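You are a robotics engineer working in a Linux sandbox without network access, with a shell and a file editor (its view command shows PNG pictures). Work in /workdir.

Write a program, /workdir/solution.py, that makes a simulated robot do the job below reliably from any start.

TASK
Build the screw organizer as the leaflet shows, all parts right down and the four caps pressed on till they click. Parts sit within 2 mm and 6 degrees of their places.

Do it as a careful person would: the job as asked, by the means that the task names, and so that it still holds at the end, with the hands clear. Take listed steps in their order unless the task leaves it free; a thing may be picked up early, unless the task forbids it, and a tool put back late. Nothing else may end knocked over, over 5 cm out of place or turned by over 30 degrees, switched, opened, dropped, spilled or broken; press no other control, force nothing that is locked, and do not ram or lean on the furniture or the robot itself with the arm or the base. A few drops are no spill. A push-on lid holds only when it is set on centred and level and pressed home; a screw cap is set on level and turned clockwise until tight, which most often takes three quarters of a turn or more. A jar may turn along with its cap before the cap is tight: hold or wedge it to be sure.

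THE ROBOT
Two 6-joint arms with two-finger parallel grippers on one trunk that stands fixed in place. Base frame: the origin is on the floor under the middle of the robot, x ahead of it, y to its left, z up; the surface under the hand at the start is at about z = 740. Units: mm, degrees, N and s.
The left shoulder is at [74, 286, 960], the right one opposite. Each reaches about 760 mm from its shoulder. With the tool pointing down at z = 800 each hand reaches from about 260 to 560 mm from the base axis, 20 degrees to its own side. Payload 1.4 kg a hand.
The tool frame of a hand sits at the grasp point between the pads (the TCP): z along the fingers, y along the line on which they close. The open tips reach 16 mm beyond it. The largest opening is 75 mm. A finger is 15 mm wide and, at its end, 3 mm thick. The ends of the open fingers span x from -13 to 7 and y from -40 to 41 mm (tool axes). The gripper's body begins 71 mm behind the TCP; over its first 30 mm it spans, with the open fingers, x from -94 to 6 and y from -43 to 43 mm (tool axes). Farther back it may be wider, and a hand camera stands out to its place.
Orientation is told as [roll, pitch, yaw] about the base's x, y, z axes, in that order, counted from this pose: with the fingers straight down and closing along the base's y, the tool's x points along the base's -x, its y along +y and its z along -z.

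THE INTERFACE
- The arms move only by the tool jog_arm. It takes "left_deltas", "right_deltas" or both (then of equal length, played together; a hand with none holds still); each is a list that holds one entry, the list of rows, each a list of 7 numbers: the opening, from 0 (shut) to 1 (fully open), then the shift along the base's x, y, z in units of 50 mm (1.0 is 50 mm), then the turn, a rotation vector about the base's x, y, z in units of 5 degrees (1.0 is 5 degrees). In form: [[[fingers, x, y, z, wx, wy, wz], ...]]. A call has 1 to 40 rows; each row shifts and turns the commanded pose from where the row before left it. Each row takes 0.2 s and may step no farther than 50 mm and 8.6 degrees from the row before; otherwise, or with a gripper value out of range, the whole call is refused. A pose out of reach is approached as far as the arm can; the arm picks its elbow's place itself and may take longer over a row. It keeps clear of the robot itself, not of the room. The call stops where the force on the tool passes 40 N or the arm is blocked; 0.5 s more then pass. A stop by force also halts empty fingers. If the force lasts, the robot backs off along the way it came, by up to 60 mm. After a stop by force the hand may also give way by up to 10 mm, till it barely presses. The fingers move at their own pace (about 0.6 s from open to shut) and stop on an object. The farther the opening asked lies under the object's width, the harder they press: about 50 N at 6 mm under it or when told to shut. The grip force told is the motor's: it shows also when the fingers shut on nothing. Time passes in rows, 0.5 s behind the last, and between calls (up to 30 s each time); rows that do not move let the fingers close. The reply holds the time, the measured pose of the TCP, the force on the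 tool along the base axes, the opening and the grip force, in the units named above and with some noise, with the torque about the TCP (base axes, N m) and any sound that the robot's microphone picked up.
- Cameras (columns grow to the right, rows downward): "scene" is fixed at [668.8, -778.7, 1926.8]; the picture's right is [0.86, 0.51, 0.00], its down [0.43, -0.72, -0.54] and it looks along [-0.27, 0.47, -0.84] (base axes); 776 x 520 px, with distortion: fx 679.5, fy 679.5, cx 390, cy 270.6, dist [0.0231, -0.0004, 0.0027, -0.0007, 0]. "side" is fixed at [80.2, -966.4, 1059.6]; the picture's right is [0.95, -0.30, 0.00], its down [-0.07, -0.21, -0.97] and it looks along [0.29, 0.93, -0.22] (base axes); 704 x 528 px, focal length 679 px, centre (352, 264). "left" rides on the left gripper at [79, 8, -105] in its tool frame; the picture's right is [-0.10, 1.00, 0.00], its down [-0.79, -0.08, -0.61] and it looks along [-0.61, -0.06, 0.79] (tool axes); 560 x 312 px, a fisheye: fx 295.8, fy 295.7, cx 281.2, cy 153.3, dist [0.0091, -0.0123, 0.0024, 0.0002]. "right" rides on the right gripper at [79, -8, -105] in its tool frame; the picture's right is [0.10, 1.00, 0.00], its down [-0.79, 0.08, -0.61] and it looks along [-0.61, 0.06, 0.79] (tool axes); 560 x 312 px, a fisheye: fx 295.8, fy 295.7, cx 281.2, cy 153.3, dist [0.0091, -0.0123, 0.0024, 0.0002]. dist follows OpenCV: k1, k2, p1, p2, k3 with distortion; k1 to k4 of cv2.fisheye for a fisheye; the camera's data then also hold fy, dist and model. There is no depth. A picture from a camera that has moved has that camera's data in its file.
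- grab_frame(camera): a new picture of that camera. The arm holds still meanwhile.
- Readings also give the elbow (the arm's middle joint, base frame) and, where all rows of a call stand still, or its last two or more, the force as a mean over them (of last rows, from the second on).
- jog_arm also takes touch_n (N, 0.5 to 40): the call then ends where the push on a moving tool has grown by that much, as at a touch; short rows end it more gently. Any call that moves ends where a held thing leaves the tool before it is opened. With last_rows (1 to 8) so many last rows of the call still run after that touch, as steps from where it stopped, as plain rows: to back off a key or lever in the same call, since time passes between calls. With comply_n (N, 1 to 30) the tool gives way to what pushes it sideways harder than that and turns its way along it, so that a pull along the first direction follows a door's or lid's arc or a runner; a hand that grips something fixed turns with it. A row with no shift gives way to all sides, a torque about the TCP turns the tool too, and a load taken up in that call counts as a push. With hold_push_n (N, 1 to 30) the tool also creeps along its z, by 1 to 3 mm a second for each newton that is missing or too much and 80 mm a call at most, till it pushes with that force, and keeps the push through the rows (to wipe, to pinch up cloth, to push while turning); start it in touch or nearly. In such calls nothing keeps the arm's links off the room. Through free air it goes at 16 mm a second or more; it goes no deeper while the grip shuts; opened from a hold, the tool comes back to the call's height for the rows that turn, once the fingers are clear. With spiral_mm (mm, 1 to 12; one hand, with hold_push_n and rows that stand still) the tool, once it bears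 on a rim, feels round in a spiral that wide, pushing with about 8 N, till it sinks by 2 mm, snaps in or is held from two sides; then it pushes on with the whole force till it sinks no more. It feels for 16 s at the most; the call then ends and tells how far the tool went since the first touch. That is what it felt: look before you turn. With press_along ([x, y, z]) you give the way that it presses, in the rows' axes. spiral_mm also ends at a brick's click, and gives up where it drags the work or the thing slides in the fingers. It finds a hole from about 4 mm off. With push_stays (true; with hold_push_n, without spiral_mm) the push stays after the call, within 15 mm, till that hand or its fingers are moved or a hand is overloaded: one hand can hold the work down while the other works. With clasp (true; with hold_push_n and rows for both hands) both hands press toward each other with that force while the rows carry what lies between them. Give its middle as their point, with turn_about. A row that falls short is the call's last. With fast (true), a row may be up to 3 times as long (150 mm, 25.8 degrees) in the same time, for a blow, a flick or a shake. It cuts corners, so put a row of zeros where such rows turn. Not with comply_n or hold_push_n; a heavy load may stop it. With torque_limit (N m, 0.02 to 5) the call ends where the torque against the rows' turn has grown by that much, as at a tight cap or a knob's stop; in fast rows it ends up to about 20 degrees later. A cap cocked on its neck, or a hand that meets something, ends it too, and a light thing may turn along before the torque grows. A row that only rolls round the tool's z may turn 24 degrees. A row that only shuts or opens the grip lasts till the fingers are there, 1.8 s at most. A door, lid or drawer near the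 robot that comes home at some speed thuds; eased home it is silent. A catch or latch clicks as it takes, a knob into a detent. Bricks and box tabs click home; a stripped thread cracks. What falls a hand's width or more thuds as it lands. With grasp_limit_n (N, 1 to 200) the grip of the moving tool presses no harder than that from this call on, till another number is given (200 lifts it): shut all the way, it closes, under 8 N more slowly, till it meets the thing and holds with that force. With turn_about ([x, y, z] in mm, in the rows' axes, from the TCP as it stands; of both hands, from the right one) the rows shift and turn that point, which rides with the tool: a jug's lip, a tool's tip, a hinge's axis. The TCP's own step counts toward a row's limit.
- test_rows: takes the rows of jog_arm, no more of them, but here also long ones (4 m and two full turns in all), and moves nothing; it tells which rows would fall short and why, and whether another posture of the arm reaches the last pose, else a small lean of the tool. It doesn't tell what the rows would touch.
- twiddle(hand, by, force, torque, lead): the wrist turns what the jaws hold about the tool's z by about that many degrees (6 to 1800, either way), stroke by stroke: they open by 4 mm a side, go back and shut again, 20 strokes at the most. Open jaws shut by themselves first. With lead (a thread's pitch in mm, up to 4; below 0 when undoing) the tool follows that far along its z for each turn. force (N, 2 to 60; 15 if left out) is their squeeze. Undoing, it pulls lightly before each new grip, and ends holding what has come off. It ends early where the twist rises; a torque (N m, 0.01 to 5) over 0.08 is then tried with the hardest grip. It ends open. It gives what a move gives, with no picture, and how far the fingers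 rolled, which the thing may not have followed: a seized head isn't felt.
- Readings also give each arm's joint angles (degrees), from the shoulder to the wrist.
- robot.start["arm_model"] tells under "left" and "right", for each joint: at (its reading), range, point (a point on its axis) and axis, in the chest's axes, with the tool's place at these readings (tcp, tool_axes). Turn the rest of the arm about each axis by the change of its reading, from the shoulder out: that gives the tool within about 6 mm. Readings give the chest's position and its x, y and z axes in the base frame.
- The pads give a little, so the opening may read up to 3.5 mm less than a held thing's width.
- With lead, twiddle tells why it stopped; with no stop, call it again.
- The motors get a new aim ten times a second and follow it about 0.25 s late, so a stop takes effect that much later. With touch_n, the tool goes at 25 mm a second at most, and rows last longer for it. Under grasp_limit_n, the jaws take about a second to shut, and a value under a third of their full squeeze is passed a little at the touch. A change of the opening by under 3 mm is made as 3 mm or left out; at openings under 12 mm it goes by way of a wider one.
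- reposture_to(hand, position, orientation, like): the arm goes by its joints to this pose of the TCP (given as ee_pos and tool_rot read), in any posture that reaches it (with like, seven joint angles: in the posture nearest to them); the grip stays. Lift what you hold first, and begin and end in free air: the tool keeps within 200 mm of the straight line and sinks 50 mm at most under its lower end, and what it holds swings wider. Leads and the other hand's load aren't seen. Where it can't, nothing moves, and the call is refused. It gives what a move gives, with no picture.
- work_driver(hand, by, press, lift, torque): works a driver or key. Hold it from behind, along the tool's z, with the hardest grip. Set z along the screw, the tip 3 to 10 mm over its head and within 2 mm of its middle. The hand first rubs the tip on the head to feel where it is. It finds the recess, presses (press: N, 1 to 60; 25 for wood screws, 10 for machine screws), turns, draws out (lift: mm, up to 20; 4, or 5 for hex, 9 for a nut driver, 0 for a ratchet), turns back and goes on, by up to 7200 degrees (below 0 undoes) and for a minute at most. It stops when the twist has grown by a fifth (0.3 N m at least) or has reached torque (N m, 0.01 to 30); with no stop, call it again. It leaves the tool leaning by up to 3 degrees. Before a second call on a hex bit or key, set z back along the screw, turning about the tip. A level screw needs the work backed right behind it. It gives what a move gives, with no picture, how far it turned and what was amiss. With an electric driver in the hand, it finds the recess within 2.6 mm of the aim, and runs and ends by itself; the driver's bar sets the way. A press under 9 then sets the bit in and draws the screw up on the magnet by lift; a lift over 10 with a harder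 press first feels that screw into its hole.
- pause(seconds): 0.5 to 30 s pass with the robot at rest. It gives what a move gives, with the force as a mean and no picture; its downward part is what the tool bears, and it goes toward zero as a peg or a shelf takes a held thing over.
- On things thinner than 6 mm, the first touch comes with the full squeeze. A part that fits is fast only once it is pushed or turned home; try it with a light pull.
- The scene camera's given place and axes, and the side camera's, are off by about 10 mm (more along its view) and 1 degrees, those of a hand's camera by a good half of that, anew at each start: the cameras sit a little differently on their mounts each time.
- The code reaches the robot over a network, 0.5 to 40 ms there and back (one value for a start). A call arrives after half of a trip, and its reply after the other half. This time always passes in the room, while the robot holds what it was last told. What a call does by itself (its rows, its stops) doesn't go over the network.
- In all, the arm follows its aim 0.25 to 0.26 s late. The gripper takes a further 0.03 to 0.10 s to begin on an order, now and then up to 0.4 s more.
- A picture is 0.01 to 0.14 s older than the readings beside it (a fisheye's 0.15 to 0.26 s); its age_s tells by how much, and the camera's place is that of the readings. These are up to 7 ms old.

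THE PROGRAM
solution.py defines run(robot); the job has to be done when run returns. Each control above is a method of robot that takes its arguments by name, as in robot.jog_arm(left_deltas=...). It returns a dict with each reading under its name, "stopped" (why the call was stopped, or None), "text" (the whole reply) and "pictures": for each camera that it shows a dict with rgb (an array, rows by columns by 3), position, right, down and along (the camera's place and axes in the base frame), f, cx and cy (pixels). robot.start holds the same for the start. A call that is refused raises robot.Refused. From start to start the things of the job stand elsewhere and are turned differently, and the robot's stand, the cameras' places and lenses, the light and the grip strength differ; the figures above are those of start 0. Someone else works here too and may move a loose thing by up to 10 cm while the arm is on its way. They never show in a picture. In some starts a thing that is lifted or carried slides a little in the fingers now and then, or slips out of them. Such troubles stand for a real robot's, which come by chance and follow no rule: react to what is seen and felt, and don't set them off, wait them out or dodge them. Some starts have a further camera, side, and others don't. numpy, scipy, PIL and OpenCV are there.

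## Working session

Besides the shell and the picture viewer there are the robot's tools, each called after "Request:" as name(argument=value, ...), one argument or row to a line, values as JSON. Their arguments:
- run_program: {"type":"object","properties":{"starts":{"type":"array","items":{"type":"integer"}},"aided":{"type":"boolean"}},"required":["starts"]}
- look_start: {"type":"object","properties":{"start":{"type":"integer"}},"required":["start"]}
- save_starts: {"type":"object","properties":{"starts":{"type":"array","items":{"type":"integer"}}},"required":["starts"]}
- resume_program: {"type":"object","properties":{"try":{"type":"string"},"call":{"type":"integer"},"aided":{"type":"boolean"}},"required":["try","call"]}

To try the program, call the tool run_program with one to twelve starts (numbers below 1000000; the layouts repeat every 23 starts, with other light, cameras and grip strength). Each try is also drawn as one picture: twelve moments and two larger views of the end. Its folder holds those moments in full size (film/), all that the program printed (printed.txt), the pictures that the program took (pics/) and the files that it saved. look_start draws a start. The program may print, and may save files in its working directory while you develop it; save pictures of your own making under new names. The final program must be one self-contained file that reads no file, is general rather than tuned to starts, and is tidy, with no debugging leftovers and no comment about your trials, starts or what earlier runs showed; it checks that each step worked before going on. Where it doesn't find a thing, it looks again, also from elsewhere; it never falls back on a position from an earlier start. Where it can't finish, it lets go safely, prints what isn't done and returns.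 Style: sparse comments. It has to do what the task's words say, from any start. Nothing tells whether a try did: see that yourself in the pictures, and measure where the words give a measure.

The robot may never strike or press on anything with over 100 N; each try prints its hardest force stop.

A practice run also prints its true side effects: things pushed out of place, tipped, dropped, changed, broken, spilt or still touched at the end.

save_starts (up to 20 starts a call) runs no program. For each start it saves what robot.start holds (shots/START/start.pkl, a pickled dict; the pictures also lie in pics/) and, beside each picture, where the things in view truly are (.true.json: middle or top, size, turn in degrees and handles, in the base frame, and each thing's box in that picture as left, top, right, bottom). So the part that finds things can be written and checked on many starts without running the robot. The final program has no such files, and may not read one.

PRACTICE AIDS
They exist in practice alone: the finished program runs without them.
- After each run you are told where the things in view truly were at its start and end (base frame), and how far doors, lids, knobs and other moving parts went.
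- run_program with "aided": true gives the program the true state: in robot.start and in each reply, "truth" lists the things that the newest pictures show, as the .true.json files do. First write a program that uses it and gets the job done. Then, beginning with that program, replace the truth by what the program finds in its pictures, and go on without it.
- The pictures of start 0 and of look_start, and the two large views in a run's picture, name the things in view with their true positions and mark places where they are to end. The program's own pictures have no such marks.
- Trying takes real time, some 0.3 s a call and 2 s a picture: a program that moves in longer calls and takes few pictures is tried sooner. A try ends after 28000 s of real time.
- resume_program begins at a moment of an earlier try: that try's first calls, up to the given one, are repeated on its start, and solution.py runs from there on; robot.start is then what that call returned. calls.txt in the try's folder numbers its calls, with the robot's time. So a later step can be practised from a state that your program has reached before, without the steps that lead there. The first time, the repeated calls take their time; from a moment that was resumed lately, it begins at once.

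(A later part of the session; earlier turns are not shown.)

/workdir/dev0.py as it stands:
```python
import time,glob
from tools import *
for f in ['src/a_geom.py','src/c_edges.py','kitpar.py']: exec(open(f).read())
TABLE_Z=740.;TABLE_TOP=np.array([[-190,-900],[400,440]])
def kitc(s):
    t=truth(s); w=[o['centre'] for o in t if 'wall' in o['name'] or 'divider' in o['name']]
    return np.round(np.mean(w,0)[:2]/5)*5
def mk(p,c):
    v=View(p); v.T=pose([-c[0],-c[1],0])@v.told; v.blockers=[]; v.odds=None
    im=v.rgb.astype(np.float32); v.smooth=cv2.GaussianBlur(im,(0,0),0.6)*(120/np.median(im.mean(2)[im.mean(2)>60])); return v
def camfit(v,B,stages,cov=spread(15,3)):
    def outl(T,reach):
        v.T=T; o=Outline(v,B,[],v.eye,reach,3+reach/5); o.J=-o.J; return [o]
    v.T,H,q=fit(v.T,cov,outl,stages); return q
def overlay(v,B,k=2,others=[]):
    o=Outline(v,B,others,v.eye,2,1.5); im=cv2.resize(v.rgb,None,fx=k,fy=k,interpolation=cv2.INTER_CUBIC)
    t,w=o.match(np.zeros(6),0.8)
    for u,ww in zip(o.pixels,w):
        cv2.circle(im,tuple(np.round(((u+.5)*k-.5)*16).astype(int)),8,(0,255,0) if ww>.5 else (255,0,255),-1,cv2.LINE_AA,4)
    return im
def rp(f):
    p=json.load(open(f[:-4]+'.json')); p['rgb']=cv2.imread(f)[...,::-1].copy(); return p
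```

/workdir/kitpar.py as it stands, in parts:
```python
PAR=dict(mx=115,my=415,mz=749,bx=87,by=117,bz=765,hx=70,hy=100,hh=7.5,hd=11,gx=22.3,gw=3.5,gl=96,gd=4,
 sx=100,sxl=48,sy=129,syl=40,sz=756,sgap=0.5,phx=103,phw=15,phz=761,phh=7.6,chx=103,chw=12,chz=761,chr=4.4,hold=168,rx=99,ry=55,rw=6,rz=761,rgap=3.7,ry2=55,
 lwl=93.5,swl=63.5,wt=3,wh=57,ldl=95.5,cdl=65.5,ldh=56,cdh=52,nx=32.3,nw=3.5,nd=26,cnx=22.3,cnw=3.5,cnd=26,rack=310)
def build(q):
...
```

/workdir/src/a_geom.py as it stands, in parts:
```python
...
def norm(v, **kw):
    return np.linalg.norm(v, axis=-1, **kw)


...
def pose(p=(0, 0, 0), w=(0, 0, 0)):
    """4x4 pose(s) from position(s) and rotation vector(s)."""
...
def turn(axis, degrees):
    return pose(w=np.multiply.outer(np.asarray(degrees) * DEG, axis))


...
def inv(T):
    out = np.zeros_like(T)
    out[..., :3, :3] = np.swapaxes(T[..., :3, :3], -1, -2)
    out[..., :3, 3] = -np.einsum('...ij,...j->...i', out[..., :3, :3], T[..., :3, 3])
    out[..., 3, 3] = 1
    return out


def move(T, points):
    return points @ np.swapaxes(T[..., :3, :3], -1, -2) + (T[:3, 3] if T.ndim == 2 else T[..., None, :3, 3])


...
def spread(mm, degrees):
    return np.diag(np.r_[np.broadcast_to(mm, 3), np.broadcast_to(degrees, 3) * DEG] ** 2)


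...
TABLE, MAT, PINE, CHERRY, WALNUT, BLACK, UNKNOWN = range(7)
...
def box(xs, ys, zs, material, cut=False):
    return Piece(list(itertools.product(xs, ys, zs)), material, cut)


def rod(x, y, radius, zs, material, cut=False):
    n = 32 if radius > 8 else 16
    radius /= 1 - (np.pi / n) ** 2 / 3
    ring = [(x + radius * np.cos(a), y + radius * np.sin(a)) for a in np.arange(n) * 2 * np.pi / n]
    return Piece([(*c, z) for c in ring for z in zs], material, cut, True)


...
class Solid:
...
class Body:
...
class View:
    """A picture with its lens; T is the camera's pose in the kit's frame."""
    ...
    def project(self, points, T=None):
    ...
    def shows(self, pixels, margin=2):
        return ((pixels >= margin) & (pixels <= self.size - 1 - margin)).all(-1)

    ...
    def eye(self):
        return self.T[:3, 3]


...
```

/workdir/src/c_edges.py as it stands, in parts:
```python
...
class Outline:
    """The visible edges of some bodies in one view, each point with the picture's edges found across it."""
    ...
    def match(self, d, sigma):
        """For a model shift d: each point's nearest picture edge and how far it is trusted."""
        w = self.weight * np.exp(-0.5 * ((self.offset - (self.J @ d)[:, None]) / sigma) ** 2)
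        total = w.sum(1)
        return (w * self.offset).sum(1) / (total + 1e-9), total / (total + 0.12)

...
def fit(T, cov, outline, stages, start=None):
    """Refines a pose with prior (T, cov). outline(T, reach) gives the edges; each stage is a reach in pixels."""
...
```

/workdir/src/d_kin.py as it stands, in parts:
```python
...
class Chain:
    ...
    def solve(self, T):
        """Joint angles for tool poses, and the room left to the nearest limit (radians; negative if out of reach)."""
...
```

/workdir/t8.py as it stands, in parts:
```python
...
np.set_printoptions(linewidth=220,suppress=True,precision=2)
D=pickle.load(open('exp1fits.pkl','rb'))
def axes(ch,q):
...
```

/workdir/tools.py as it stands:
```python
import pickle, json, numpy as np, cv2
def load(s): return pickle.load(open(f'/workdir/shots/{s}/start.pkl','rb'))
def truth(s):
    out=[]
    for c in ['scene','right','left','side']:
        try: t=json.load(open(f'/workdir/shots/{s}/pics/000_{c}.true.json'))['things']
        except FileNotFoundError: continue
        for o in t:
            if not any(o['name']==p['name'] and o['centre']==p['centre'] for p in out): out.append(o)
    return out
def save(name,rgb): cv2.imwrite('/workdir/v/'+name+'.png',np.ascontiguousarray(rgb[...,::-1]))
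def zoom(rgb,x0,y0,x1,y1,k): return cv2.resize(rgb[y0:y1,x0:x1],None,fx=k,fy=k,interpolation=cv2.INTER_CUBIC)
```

View /workdir/v/a.png

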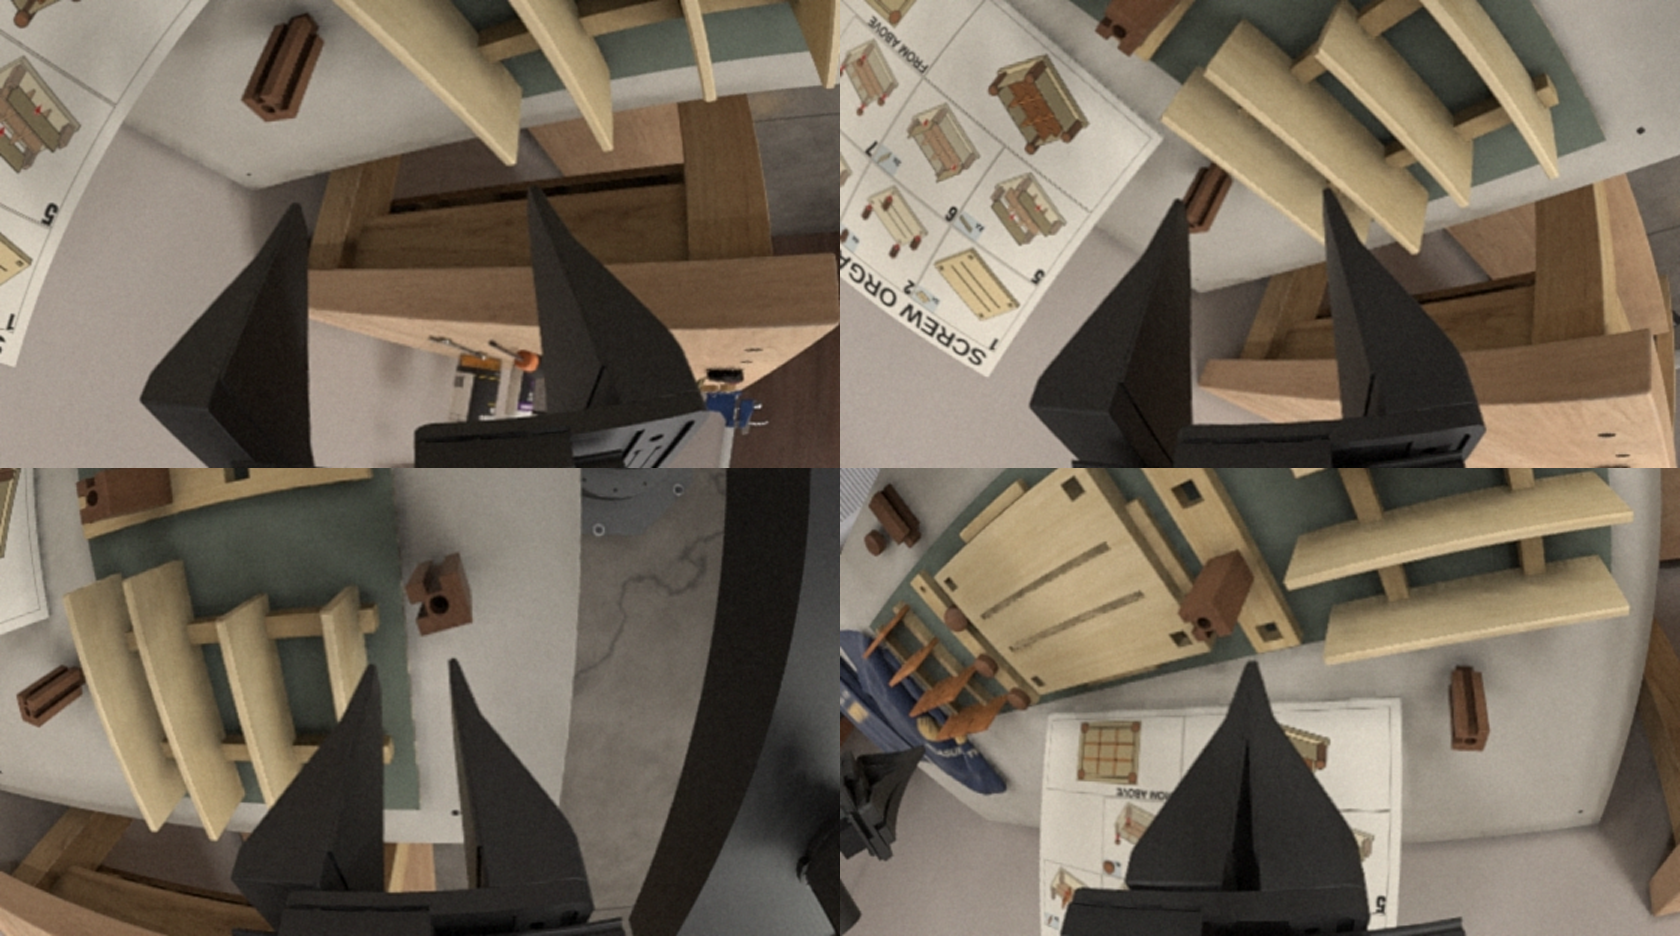

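```bash
cd /workdir && cat t3.py; python - <<'E'
from tools import *
import pickle
for o in truth(3): print(o)
d=load(3); print(d['arm_model']['left']['range'],d['arm_model']['right']['range'])
print(open('shots/3/pics/000_scene.true.json').read()[-600:])
E
```

```text
exec(open('dev0.py').read())
res=[r for r in pickle.load(open('fits.pkl','rb')) if r[5]>0.38 and r[1][-4:] in('left','ight','side')]
res=[r for r in res if r[0]==100 or r[0]<26]
def lines(B):
    return np.vstack([p.corners[np.array(L)] for p,L in zip([p for b in B for p in b.solid.adds+b.solid.cuts],LINES)])
fixed=['mz','wt','lwl','swl','wh','ldl','cdl','ldh','cdh','rack','hold']
names=[k for k in PAR if k not in fixed]
V=[]
for r in res:
    v=mk(r[2],r[3]); v.T=r[4]; V.append(v)
for it in range(6):
    B=build(PAR); LINES=[p.lines for b in B for p in b.solid.adds+b.solid.cuts]; L=lines(B)
    dL=np.array([(lines(build({**PAR,k:PAR[k]+.01}))-L)/.01 for k in names])
    n=len(names)+1; H=np.eye(n)*0.05; g=np.zeros(n); qs=[]; rs=[]
    for v in V:
        qs.append(camfit(v,B,[3 if it<3 else 2],spread(50,10)))
        o=Outline(v,B,[],v.eye,[6,5,4,3,2,2][it],3); t,w=o.match(np.zeros(6),[2.5,2,1.5,1,.7,.6][it])
        if v.fisheye: w=w*(o.pixels[:,1]<170)
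        a,b=L[:,0],L[:,1]; f=np.clip((((o.points[:,None]-a)*(b-a)).sum(-1))/((b-a)**2).sum(-1),0,1)
        j=norm(o.points[:,None]-(a+f[...,None]*(b-a))).argmin(1); f=f[np.arange(len(j)),j]
        dP=dL[:,j,0]*(1-f)[:,None]+dL[:,j,1]*f[:,None]
        A=np.einsum('knc,nc->nk',dP,o.J[:,:3]); A=np.c_[A,np.sign(o.contrast.sum(1))*o.sure]; C=o.J
        Hcc=C.T@(C*w[:,None])+1e-6*np.eye(6); Hac=A.T@(C*w[:,None]); K=Hac@np.linalg.inv(Hcc)
        H+=A.T@(A*w[:,None])-K@Hac.T; g+=A.T@(w*t)-K@(C.T@(w*t)); rs.append(np.sqrt((w*t*t).sum()/w.sum()))
    d=np.linalg.solve(H,g)
    for k,x in zip(names,d): PAR[k]+=x*(1.5 if it<3 else 1)
    print(it,np.mean(qs),np.mean(rs),'bias',d[-1])
sd=np.sqrt(np.diag(np.linalg.inv(H)))*.4
print({k:(round(float(PAR[k]),2),round(float(s),2)) for k,s in zip(names,sd)})
pickle.dump((PAR,[(r[0],r[1],v.T) for r,v in zip(res,V)]),open('par.pkl','wb'))
{'name': 'corner post', 'centre': [305.0, 175.0, 775.0], 'size': [24.0, 24.0, 70.0], 'yaw': -76.0, 'tilt': 0, 'foot_top_z': [740.0, 810.0], 'box': [482, 316, 507, 354]}
{'name': 'corner post', 'centre': [280.0, -198.0, 752.0], 'size': [24.0, 24.0, 70.0], 'yaw': 92.0, 'tilt': 90, 'foot_top_z': [740.0, 764.0], 'box': [378, 209, 411, 232]}
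{'name': 'corner post', 'centre': [474.0, 98.0, 785.0], 'size': [24.0, 24.0, 70.0], 'yaw': -90.0, 'tilt': 0, 'foot_top_z': [750.0, 820.0], 'box': [370, 320, 391, 359]}
{'name': 'corner post', 'centre': [623.0, 225.0, 775.0], 'size': [24.0, 24.0, 70.0], 'yaw': 164.0, 'tilt': 0, 'foot_top_z': [740.0, 810.0], 'box': [317, 431, 340, 472]}
{'name': 'long wall', 'centre': [532.0, 240.0, 778.0], 'size': [187.0, 6.0, 57.0], 'yaw': -90.0, 'tilt': 0, 'foot_top_z': [749.0, 806.0], 'box': [360, 370, 432, 500]}
{'name': 'long wall', 'centre': [474.0, 240.0, 778.0], 'size': [187.0, 6.0, 57.0], 'yaw': -90.0, 'tilt': 0, 'foot_top_z': [749.0, 806.0], 'box': [394, 354, 470, 478]}
{'name': 'short wall', 'centre': [416.0, 240.0, 778.0], 'size': [127.0, 6.0, 57.0], 'yaw': -90.0, 'tilt': 0, 'foot_top_z': [749.0, 806.0], 'box': [435, 353, 492, 440]}
{'name': 'short wall', 'centre': [358.0, 240.0, 778.0], 'size': [127.0, 6.0, 57.0], 'yaw': -90.0, 'tilt': 0, 'foot_top_z': [749.0, 806.0], 'box': [464, 338, 524, 422]}
{'name': 'long divider', 'centre': [474.0, -380.0, 777.0], 'size': [191.0, 6.0, 56.0], 'yaw': -90.0, 'tilt': 0, 'foot_top_z': [749.0, 805.0], 'box': [259, 164, 296, 229]}
{'name': 'cross divider', 'centre': [358.0, -380.0, 775.0], 'size': [131.0, 6.0, 52.0], 'yaw': -90.0, 'tilt': 0, 'foot_top_z': [749.0, 801.0], 'box': [311, 157, 339, 205]}
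{'name': 'long divider', 'centre': [532.0, -380.0, 777.0], 'size': [191.0, 6.0, 56.0], 'yaw': -90.0, 'tilt': 0, 'foot_top_z': [749.0, 805.0], 'box': [234, 170, 270, 237]}
{'name': 'cross divider', 'centre': [416.0, -380.0, 775.0], 'size': [131.0, 6.0, 52.0], 'yaw': -90.0, 'tilt': 0, 'foot_top_z': [749.0, 801.0], 'box': [288, 164, 316, 213]}
{'name': 'post cap', 'centre': [273.0, -271.0, 751.0], 'size': [30.0, 30.0, 22.0], 'yaw': -148.0, 'tilt': 0, 'foot_top_z': [740.0, 762.0], 'box': [374, 196, 387, 208]}
{'name': 'post cap', 'centre': [408.0, -215.0, 760.0], 'size': [30.0, 30.0, 22.0], 'yaw': 67.0, 'tilt': 24, 'foot_top_z': [742.0, 778.0], 'box': [329, 225, 344, 240]}
{'name': 'post cap', 'centre': [474.0, -238.0, 762.0], 'size': [30.0, 30.0, 22.0], 'yaw': -90.0, 'tilt': 0, 'foot_top_z': [751.0, 773.0], 'box': [295, 229, 310, 241]}
{'name': 'post cap', 'centre': [532.0, -238.0, 762.0], 'size': [30.0, 30.0, 22.0], 'yaw': -90.0, 'tilt': 0, 'foot_top_z': [751.0, 773.0], 'box': [267, 237, 283, 251]}
[[-148.0, 173.0], [-88.0, 118.0], [0.0, 0.0], [2.0, 175.0], [-88.0, 88.0], [2.0, 178.0], [-118.0, 118.0]] [[-148.0, 173.0], [-88.0, 118.0], [0.0, 0.0], [2.0, 175.0], [-88.0, 88.0], [2.0, 178.0], [-118.0, 118.0]]
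0, 22.0], "yaw": -148.0, "tilt": 0, "foot_top_z": [740.0, 762.0], "box": [374, 196, 387, 208]}, {"name": "post cap", "centre": [408.0, -215.0, 760.0], "size": [30.0, 30.0, 22.0], "yaw": 67.0, "tilt": 24, "foot_top_z": [742.0, 778.0], "box": [329, 225, 344, 240]}, {"name": "post cap", "centre": [474.0, -238.0, 762.0], "size": [30.0, 30.0, 22.0], "yaw": -90.0, "tilt": 0, "foot_top_z": [751.0, 773.0], "box": [295, 229, 310, 241]}, {"name": "post cap", "centre": [532.0, -238.0, 762.0], "size": [30.0, 30.0, 22.0], "yaw": -90.0, "tilt": 0, "foot_top_z": [751.0, 773.0], "box": [267, 237, 283, 251]}]}
```

```bash
cd /workdir && cat > t10.py <<'E'
exec(open('dev0.py').read())
D=pickle.load(open('exp1fits.pkl','rb'))
items=[]
for (s,h),(root,lo,hi,rec) in D.items():
    for r in rec:
        v=View(r['pic']); v.T=r['T']
        for o in truth(s):
            if 'post' in o['name']:
                c=np.array(o['centre']); u=v.project(c[None])[0]; d=norm(c-v.eye)
                if v.shows(u,25) and u[1]<150: items.append((o['name'],d,s,o,v,u))
for name,n,half in (('corner post',18,42),('post cap',18,26)):
    it=sorted([i for i in items if i[0]==name],key=lambda i:i[1])[:n]; ims=[]
    for _,d,s,o,v,u in it:
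        k=half*296/d; im=cv2.warpAffine(v.rgb,np.array([[k/130,0,u[0]-k],[0,k/130,u[1]-k]]),(260,260),flags=cv2.INTER_CUBIC|cv2.WARP_INVERSE_MAP)
        im=np.clip((im/255.)**.7*255,0,255).astype(np.uint8)
        cv2.putText(im,f"{s} d{d:.0f} y{o['yaw']:.0f} t{o['tilt']}",(2,14),0,.5,(255,255,0),1); ims.append(im)
    save(name[-3:],np.vstack([np.hstack(ims[i:i+6]) for i in range(0,len(ims)//6*6,6)]))
E
OMP_NUM_THREADS=1 python t10.py; python -c "
import cv2,numpy as np
cv2.imwrite('/workdir/v/a.png',np.vstack([cv2.imread('/workdir/v/ost.png'),cv2.imread('/workdir/v/cap.png')]))"
```

```text
(no output)
```

View /workdir/v/a.png

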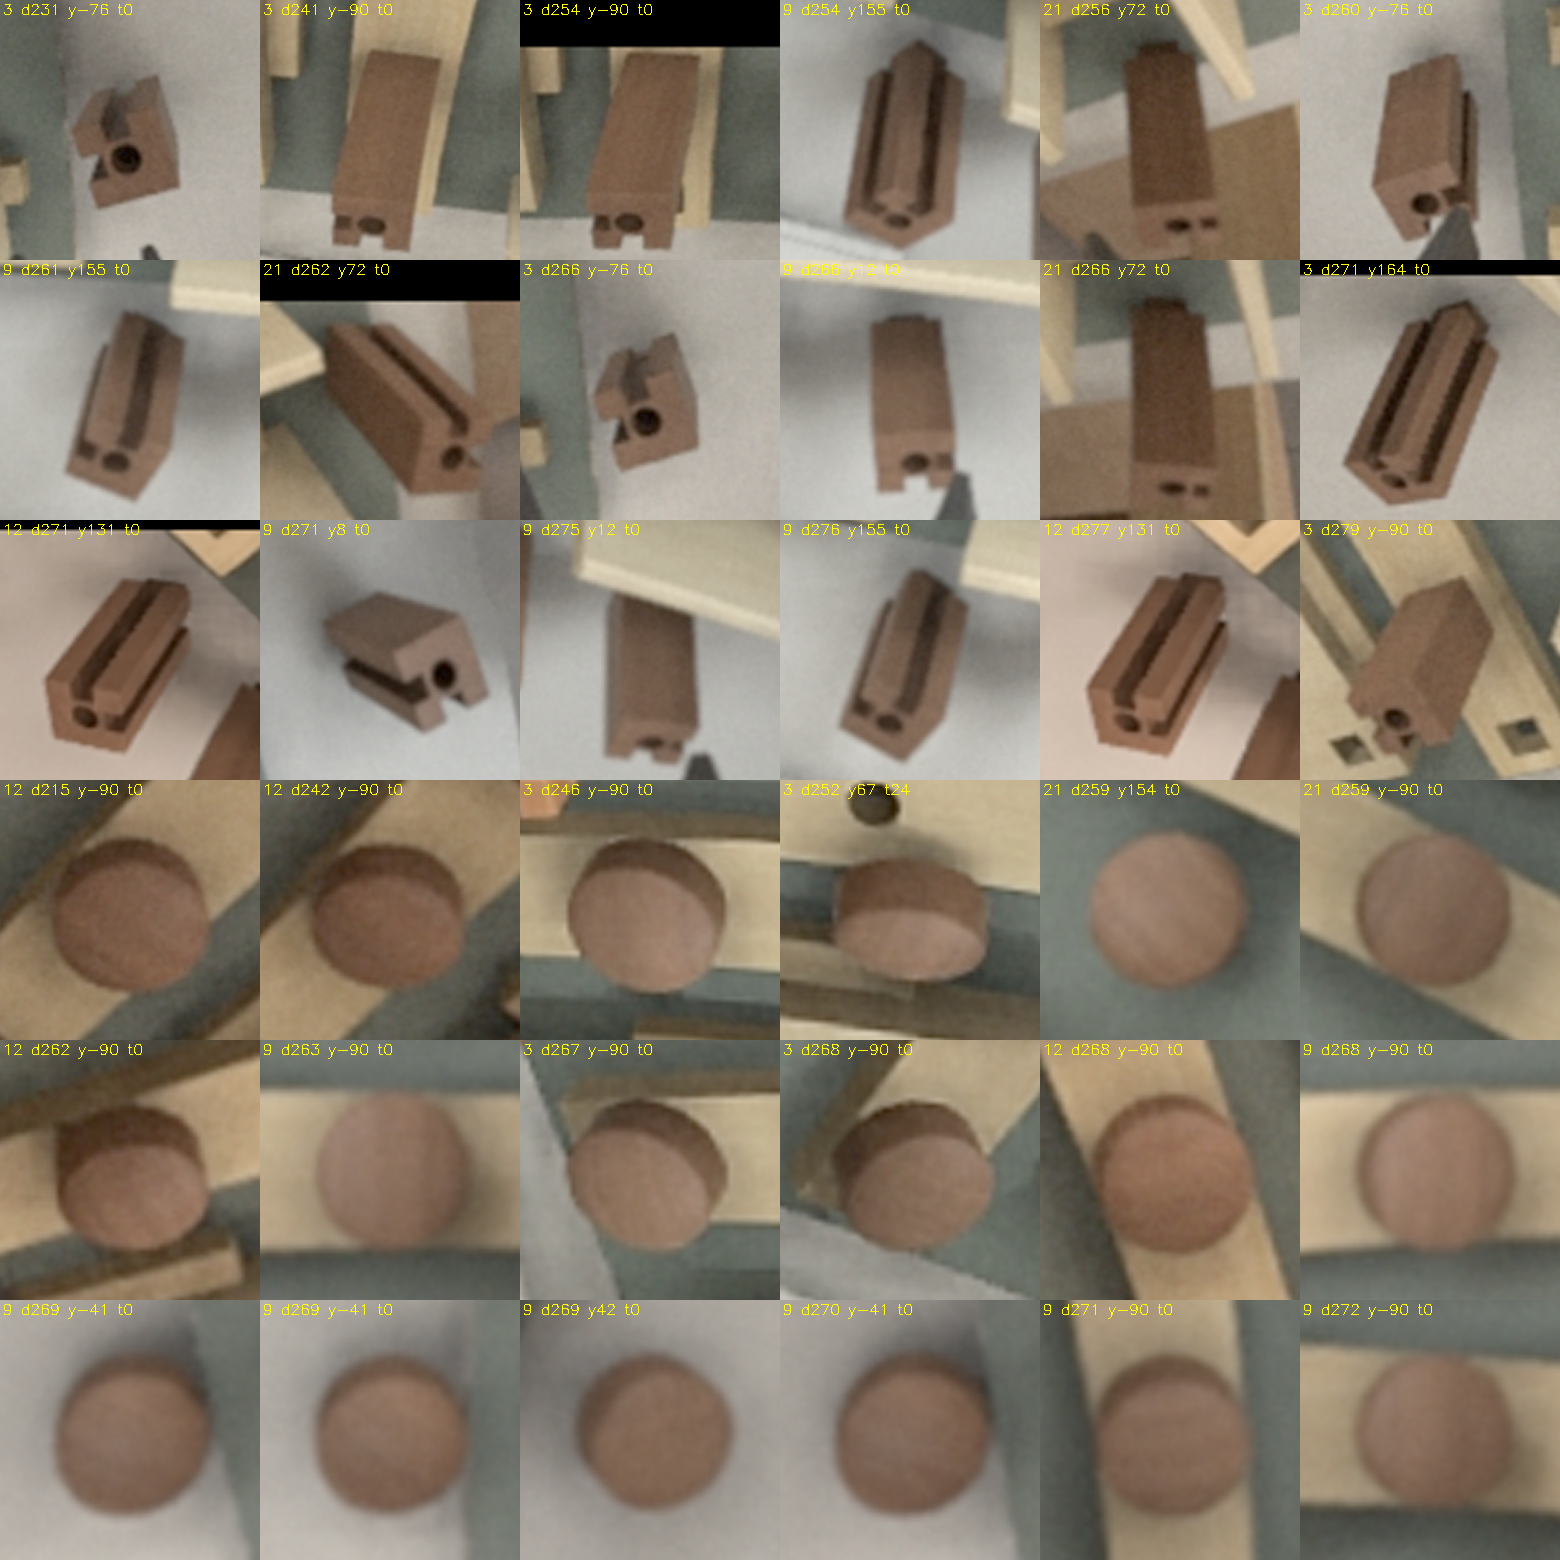

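```bash
cd /workdir && cat > t11.py <<'E'
exec(open('dev0.py').read())
np.set_printoptions(linewidth=220,suppress=True,precision=2)
D=pickle.load(open('exp1fits.pkl','rb')); KIT=build(PAR)
def post(q):
    g=type('G',(),q)
    return Solid(box((-g.h,g.h),(-g.h,g.h),(g.sh,g.top),WALNUT),box((-g.t,g.t),(-g.t,g.t),(-12,g.sh),WALNUT),box((g.h-g.sd,g.h),(-g.sw,g.sw),(g.sh,g.top),WALNUT,True),box((-g.sw,g.sw),(g.h-g.sd,g.h),(g.sh,g.top),WALNUT,True),rod(0,0,g.r,(48,g.top),WALNUT,True))
def cap(q):
    g=type('G',(),q); return Solid(rod(0,0,g.r,(g.lo,g.top),WALNUT),rod(0,0,4,(-8,g.lo),WALNUT))
def do(name,make,P,z0):
    inst=[]
    for s in (3,9,12,21):
        k=kitc(s); V=[]
        for h in ('left','right'):
            for r in D[s,h][3]:
                v=mk(r['pic'],k); v.T=pose([-k[0],-k[1],0])@r['T']; V.append(v)
        for o in truth(s):
            if o['name']==name and o['tilt']==0:
                c=np.array(o['centre'])-[k[0],k[1],0]; c[2]=o['foot_top_z'][0]+z0
                vs=[v for v in V if v.shows(v.project(c[None])[0],20) and norm(c-v.eye)<380 and (v.project(c[None])[0,1]<120 or abs(v.project(c[None])[0,0]-280)>190)]
                if len(vs)<2: continue
                best=[]
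                S=make(P)
                for a in range(4 if name[0]=='c' else 1):
                    T=pose(c)@turn(Z,o['yaw']+90*a)
                    T,H,q=fit(T,spread([2,2,.01],[.01,.01,3]),lambda T,reach:[Outline(v,[Body(S,T)],KIT,T[:3,3],reach,2) for v in vs],[3,2])
                    os_=[Outline(v,[Body(S,T)],KIT,T[:3,3],2,2) for v in vs]
                    best.append((sum((o_.match(np.zeros(6),.7)[1]-.5).sum() for o_ in os_),a,q,T))
                print(s,len(vs),[round(b[0]) for b in best],max(best)[1:3],max(best)[3][:3,3]-c); inst.append([max(best)[3],vs])
    names=list(P)
    for it in range(5):
        S=make(P); LINES=[p.lines for p in S.adds+S.cuts]
        lines=lambda S:np.vstack([p.corners[np.array(L)] for p,L in zip(S.adds+S.cuts,LINES)])
        L=lines(S); dL=np.array([(lines(make({**P,k:P[k]+.01}))-L)/.01 for k in names])
        n=len(names)+1; H=np.eye(n)*0.05; g=np.zeros(n); rs=[]
        for I in inst:
            T,vs=I
            T,_,q=fit(T,spread([2,2,.01],[.01,.01,3]),lambda T,reach:[Outline(v,[Body(S,T)],KIT,T[:3,3],reach,2) for v in vs],[2]); I[0]=T
            for v in vs:
                o=Outline(v,[Body(S,T)],KIT,T[:3,3],2,1.5); t,w=o.match(np.zeros(6),.7)
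                if len(t)<5: continue
                pts=move(inv(T),o.points)
                a,b=L[:,0],L[:,1]; f=np.clip((((pts[:,None]-a)*(b-a)).sum(-1))/((b-a)**2).sum(-1),0,1)
                j=norm(pts[:,None]-(a+f[...,None]*(b-a))).argmin(1); f=f[np.arange(len(j)),j]
                dP=(dL[:,j,0]*(1-f)[:,None]+dL[:,j,1]*f[:,None])@T[:3,:3].T
                A=np.einsum('knc,nc->nk',dP,o.J[:,:3]); A=np.c_[A,np.sign(o.contrast.sum(1))*o.sure]; C=o.J[:,[0,1,5]]
                Hcc=C.T@(C*w[:,None])+1e-3*np.eye(3); Hac=A.T@(C*w[:,None]); K=Hac@np.linalg.inv(Hcc)
                H+=A.T@(A*w[:,None])-K@Hac.T; g+=A.T@(w*t)-K@(C.T@(w*t)); rs.append(np.sqrt((w*t*t).sum()/w.sum()))
        H[-1,-1]+=1e9
        d=np.linalg.solve(H,g)
        for k,x in zip(names,d): P[k]+=x
        print({k:round(float(x),2) for k,x in P.items()},np.mean(rs),d[-1])
do('corner post',post,dict(h=12,top=58,sh=0,t=7,sd=6.3,sw=3.6,r=4.3),12)
do('post cap',cap,dict(r=15,lo=0,top=14),8)
E
time OMP_NUM_THREADS=1 python t11.py
```

```text
3 4 [146, 34, -43, 71] (0, 0.7091241368246924) [-0.07  0.11  0.01]
3 5 [136, 1, -166, -29] (0, 0.6754191768925687) [ 0.49 -0.13 -0.  ]
3 3 [211, 143, 78, 146] (0, 0.797375000528245) [ 1.    0.37 -0.  ]
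9 2 [58, -18, -39, 40] (0, 0.7405769234771993) [ 0.06 -0.31 -0.  ]
9 2 [82, 60, -22, -2] (0, 0.7589928311474291) [-0.35  0.64  0.  ]
9 6 [197, 118, 32, 112] (0, 0.7106243074211608) [-0.16  0.11 -0.  ]
9 5 [121, -27, -80, 75] (0, 0.7298024145367497) [-0.15 -0.24 -0.  ]
12 4 [185, 108, 66, 141] (0, 0.7525933580093116) [ 0.4  -0.04 -0.01]
12 6 [140, 0, -207, -75] (0, 0.6870050832228722) [ 0.38 -0.17 -0.02]
21 6 [111, -119, -213, 34] (0, 0.7171952401283006) [ 0.4   1.23 -0.  ]
21 3 [73, 36, -10, 24] (0, 0.7307650854919924) [-0.38 -0.02  0.  ]
21 4 [73, 20, -1, 61] (0, 0.6538362383030889) [0.09 0.04 0.  ]
{'h': 11.87, 'top': 56.82, 'sh': -1.24, 't': 6.93, 'sd': 5.82, 'sw': 3.46, 'r': 3.9} 0.5302177887436945 -3.455428896633461e-07
{'h': 11.85, 'top': 56.7, 'sh': -1.39, 't': 6.89, 'sd': 5.75, 'sw': 3.44, 'r': 3.85} 0.4963217502447142 -3.0393371512530876e-07
{'h': 11.85, 'top': 56.7, 'sh': -1.41, 't': 6.88, 'sd': 5.72, 'sw': 3.44, 'r': 3.83} 0.5016926450552589 -2.9647709760236756e-07
{'h': 11.85, 'top': 56.7, 'sh': -1.4, 't': 6.88, 'sd': 5.72, 'sw': 3.44, 'r': 3.83} 0.5015809997826696 -2.9675815121829096e-07
{'h': 11.85, 'top': 56.7, 'sh': -1.4, 't': 6.88, 'sd': 5.71, 'sw': 3.44, 'r': 3.83} 0.5009465798364573 -2.9621037072708805e-07
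3 3 [53] (0, 0.7625199077094009) [ 0.26 -0.39 -0.  ]
3 8 [7] (0, 0.5471017395762798) [ 0.15  0.03 -0.  ]
3 7 [-12] (0, 0.511001084572959) [ 0.14 -0.03 -0.  ]
9 9 [63] (0, 0.6180010628069006) [ 0.96  1.23 -0.01]
9 8 [33] (0, 0.5821027550545813) [ 0.09  0.01 -0.  ]
9 8 [-32] (0, 0.47530562716534414) [ 0.34  0.12 -0.  ]
9 5 [35] (0, 0.6140411562127458) [-2.92  0.34 -0.  ]
12 2 [-7] (0, 0.5042552135519214) [-0.14  0.09 -0.  ]
12 5 [-13] (0, 0.4966976102600455) [0.34 0.12 0.  ]
12 8 [-24] (0, 0.4942649820606436) [0.2  0.04 0.  ]
21 6 [-10] (0, 0.507937156583491) [-0.43  0.27 -0.  ]
21 6 [10] (0, 0.5562144454389837) [-0.05  0.09 -0.  ]
{'r': 14.25, 'lo': 7.29, 'top': 18.81} 0.6874447795914529 4.5468588084227794e-08
{'r': 14.16, 'lo': 7.11, 'top': 18.71} 0.8225668270602537 2.023395639533226e-07
{'r': 14.12, 'lo': 6.76, 'top': 18.16} 0.8297993693465745 1.997079808812512e-07
{'r': 14.17, 'lo': 6.04, 'top': 16.94} 0.837113685276885 2.026857650324318e-07
{'r': 14.26, 'lo': 5.07, 'top': 15.56} 0.7865149207104554 2.475506958676126e-07
real	0m7.562s
user	0m7.397s
sys	0m0.152s
```

```bash
cd /workdir && sed -i "s/^do('corner post'.*//; s/^do('post cap'.*/do('post cap',cap,dict(r=15,lo=0,top=10),8)/" t11.py && OMP_NUM_THREADS=1 python t11.py; cat > t12.py <<'E'
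exec(open('dev0.py').read())
res=pickle.load(open('fits.pkl','rb')); ims=[]
for s,c,p,k,T,q,g in res:
    if s==100 or q<.35: continue
    v=View(p); v.T=pose([k[0],k[1],0])@T
    for o in truth(s):
        if o['name']=='post cap':
            cc=np.array(o['centre']); u=v.project(cc[None])[0]; d=norm(cc-v.eye)
            ang=np.degrees(np.arccos((v.eye-cc)[2]/d))
            if v.shows(u,15) and ((c=='side' and d<800 and (o['tilt']>100 or d<720)) or (v.fisheye and o['tilt']>20 and u[1]<130)):
                kk=26*v.f[0]/d; im=cv2.warpAffine(v.rgb,np.array([[kk/100,0,u[0]-kk],[0,kk/100,u[1]-kk]]),(200,200),flags=cv2.INTER_CUBIC|cv2.WARP_INVERSE_MAP)
                im=np.clip((im/255.)**.7*255,0,255).astype(np.uint8)
                cv2.putText(im,f"{s} {c} d{d:.0f} a{ang:.0f} t{o['tilt']}",(2,14),0,.45,(255,255,0),1); ims.append((-kk,im))
ims=[i[1] for i in sorted(ims,key=lambda i:i[0])][:32]; print(len(ims))
save('a',np.vstack([np.hstack(ims[i:i+8]) for i in range(0,len(ims)//8*8,8)]))
E
OMP_NUM_THREADS=1 python t12.py
```

```text
3 3 [77] (0, 0.8174245889639546) [-0.16  0.14  0.  ]
3 8 [203] (0, 0.823291443448578) [0.44 0.22 0.  ]
3 7 [152] (0, 0.7665790013634824) [0.47 0.14 0.  ]
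9 9 [160] (0, 0.7135229981841781) [-0.05 -0.2  -0.  ]
9 8 [121] (0, 0.6994649195534904) [0.43 0.08 0.  ]
9 8 [100] (0, 0.6613985403368554) [ 0.58 -0.03 -0.  ]
9 5 [113] (0, 0.7846205591273019) [ 0.02  0.03 -0.  ]
12 2 [47] (0, 0.7742539272264601) [-0.07  0.54 -0.  ]
12 5 [112] (0, 0.7525434136154394) [0.34 0.37 0.  ]
12 8 [173] (0, 0.7642380917475325) [0.5  0.15 0.  ]
21 6 [62] (0, 0.6434149308923869) [0.12 0.32 0.  ]
21 6 [106] (0, 0.7444996696555327) [0.35 0.21 0.  ]
{'r': 14.61, 'lo': 1.39, 'top': 11.75} 0.42799303144971607 4.489550561333417e-07
{'r': 14.55, 'lo': 1.77, 'top': 12.16} 0.4371758342517243 4.726958171630268e-07
{'r': 14.54, 'lo': 1.76, 'top': 12.15} 0.48402150370728675 4.582018837428708e-07
{'r': 14.54, 'lo': 1.91, 'top': 12.29} 0.4822083058012464 4.599575630563609e-07
{'r': 14.55, 'lo': 1.72, 'top': 12.11} 0.49598740881284037 4.4887978347737447e-07
20
```

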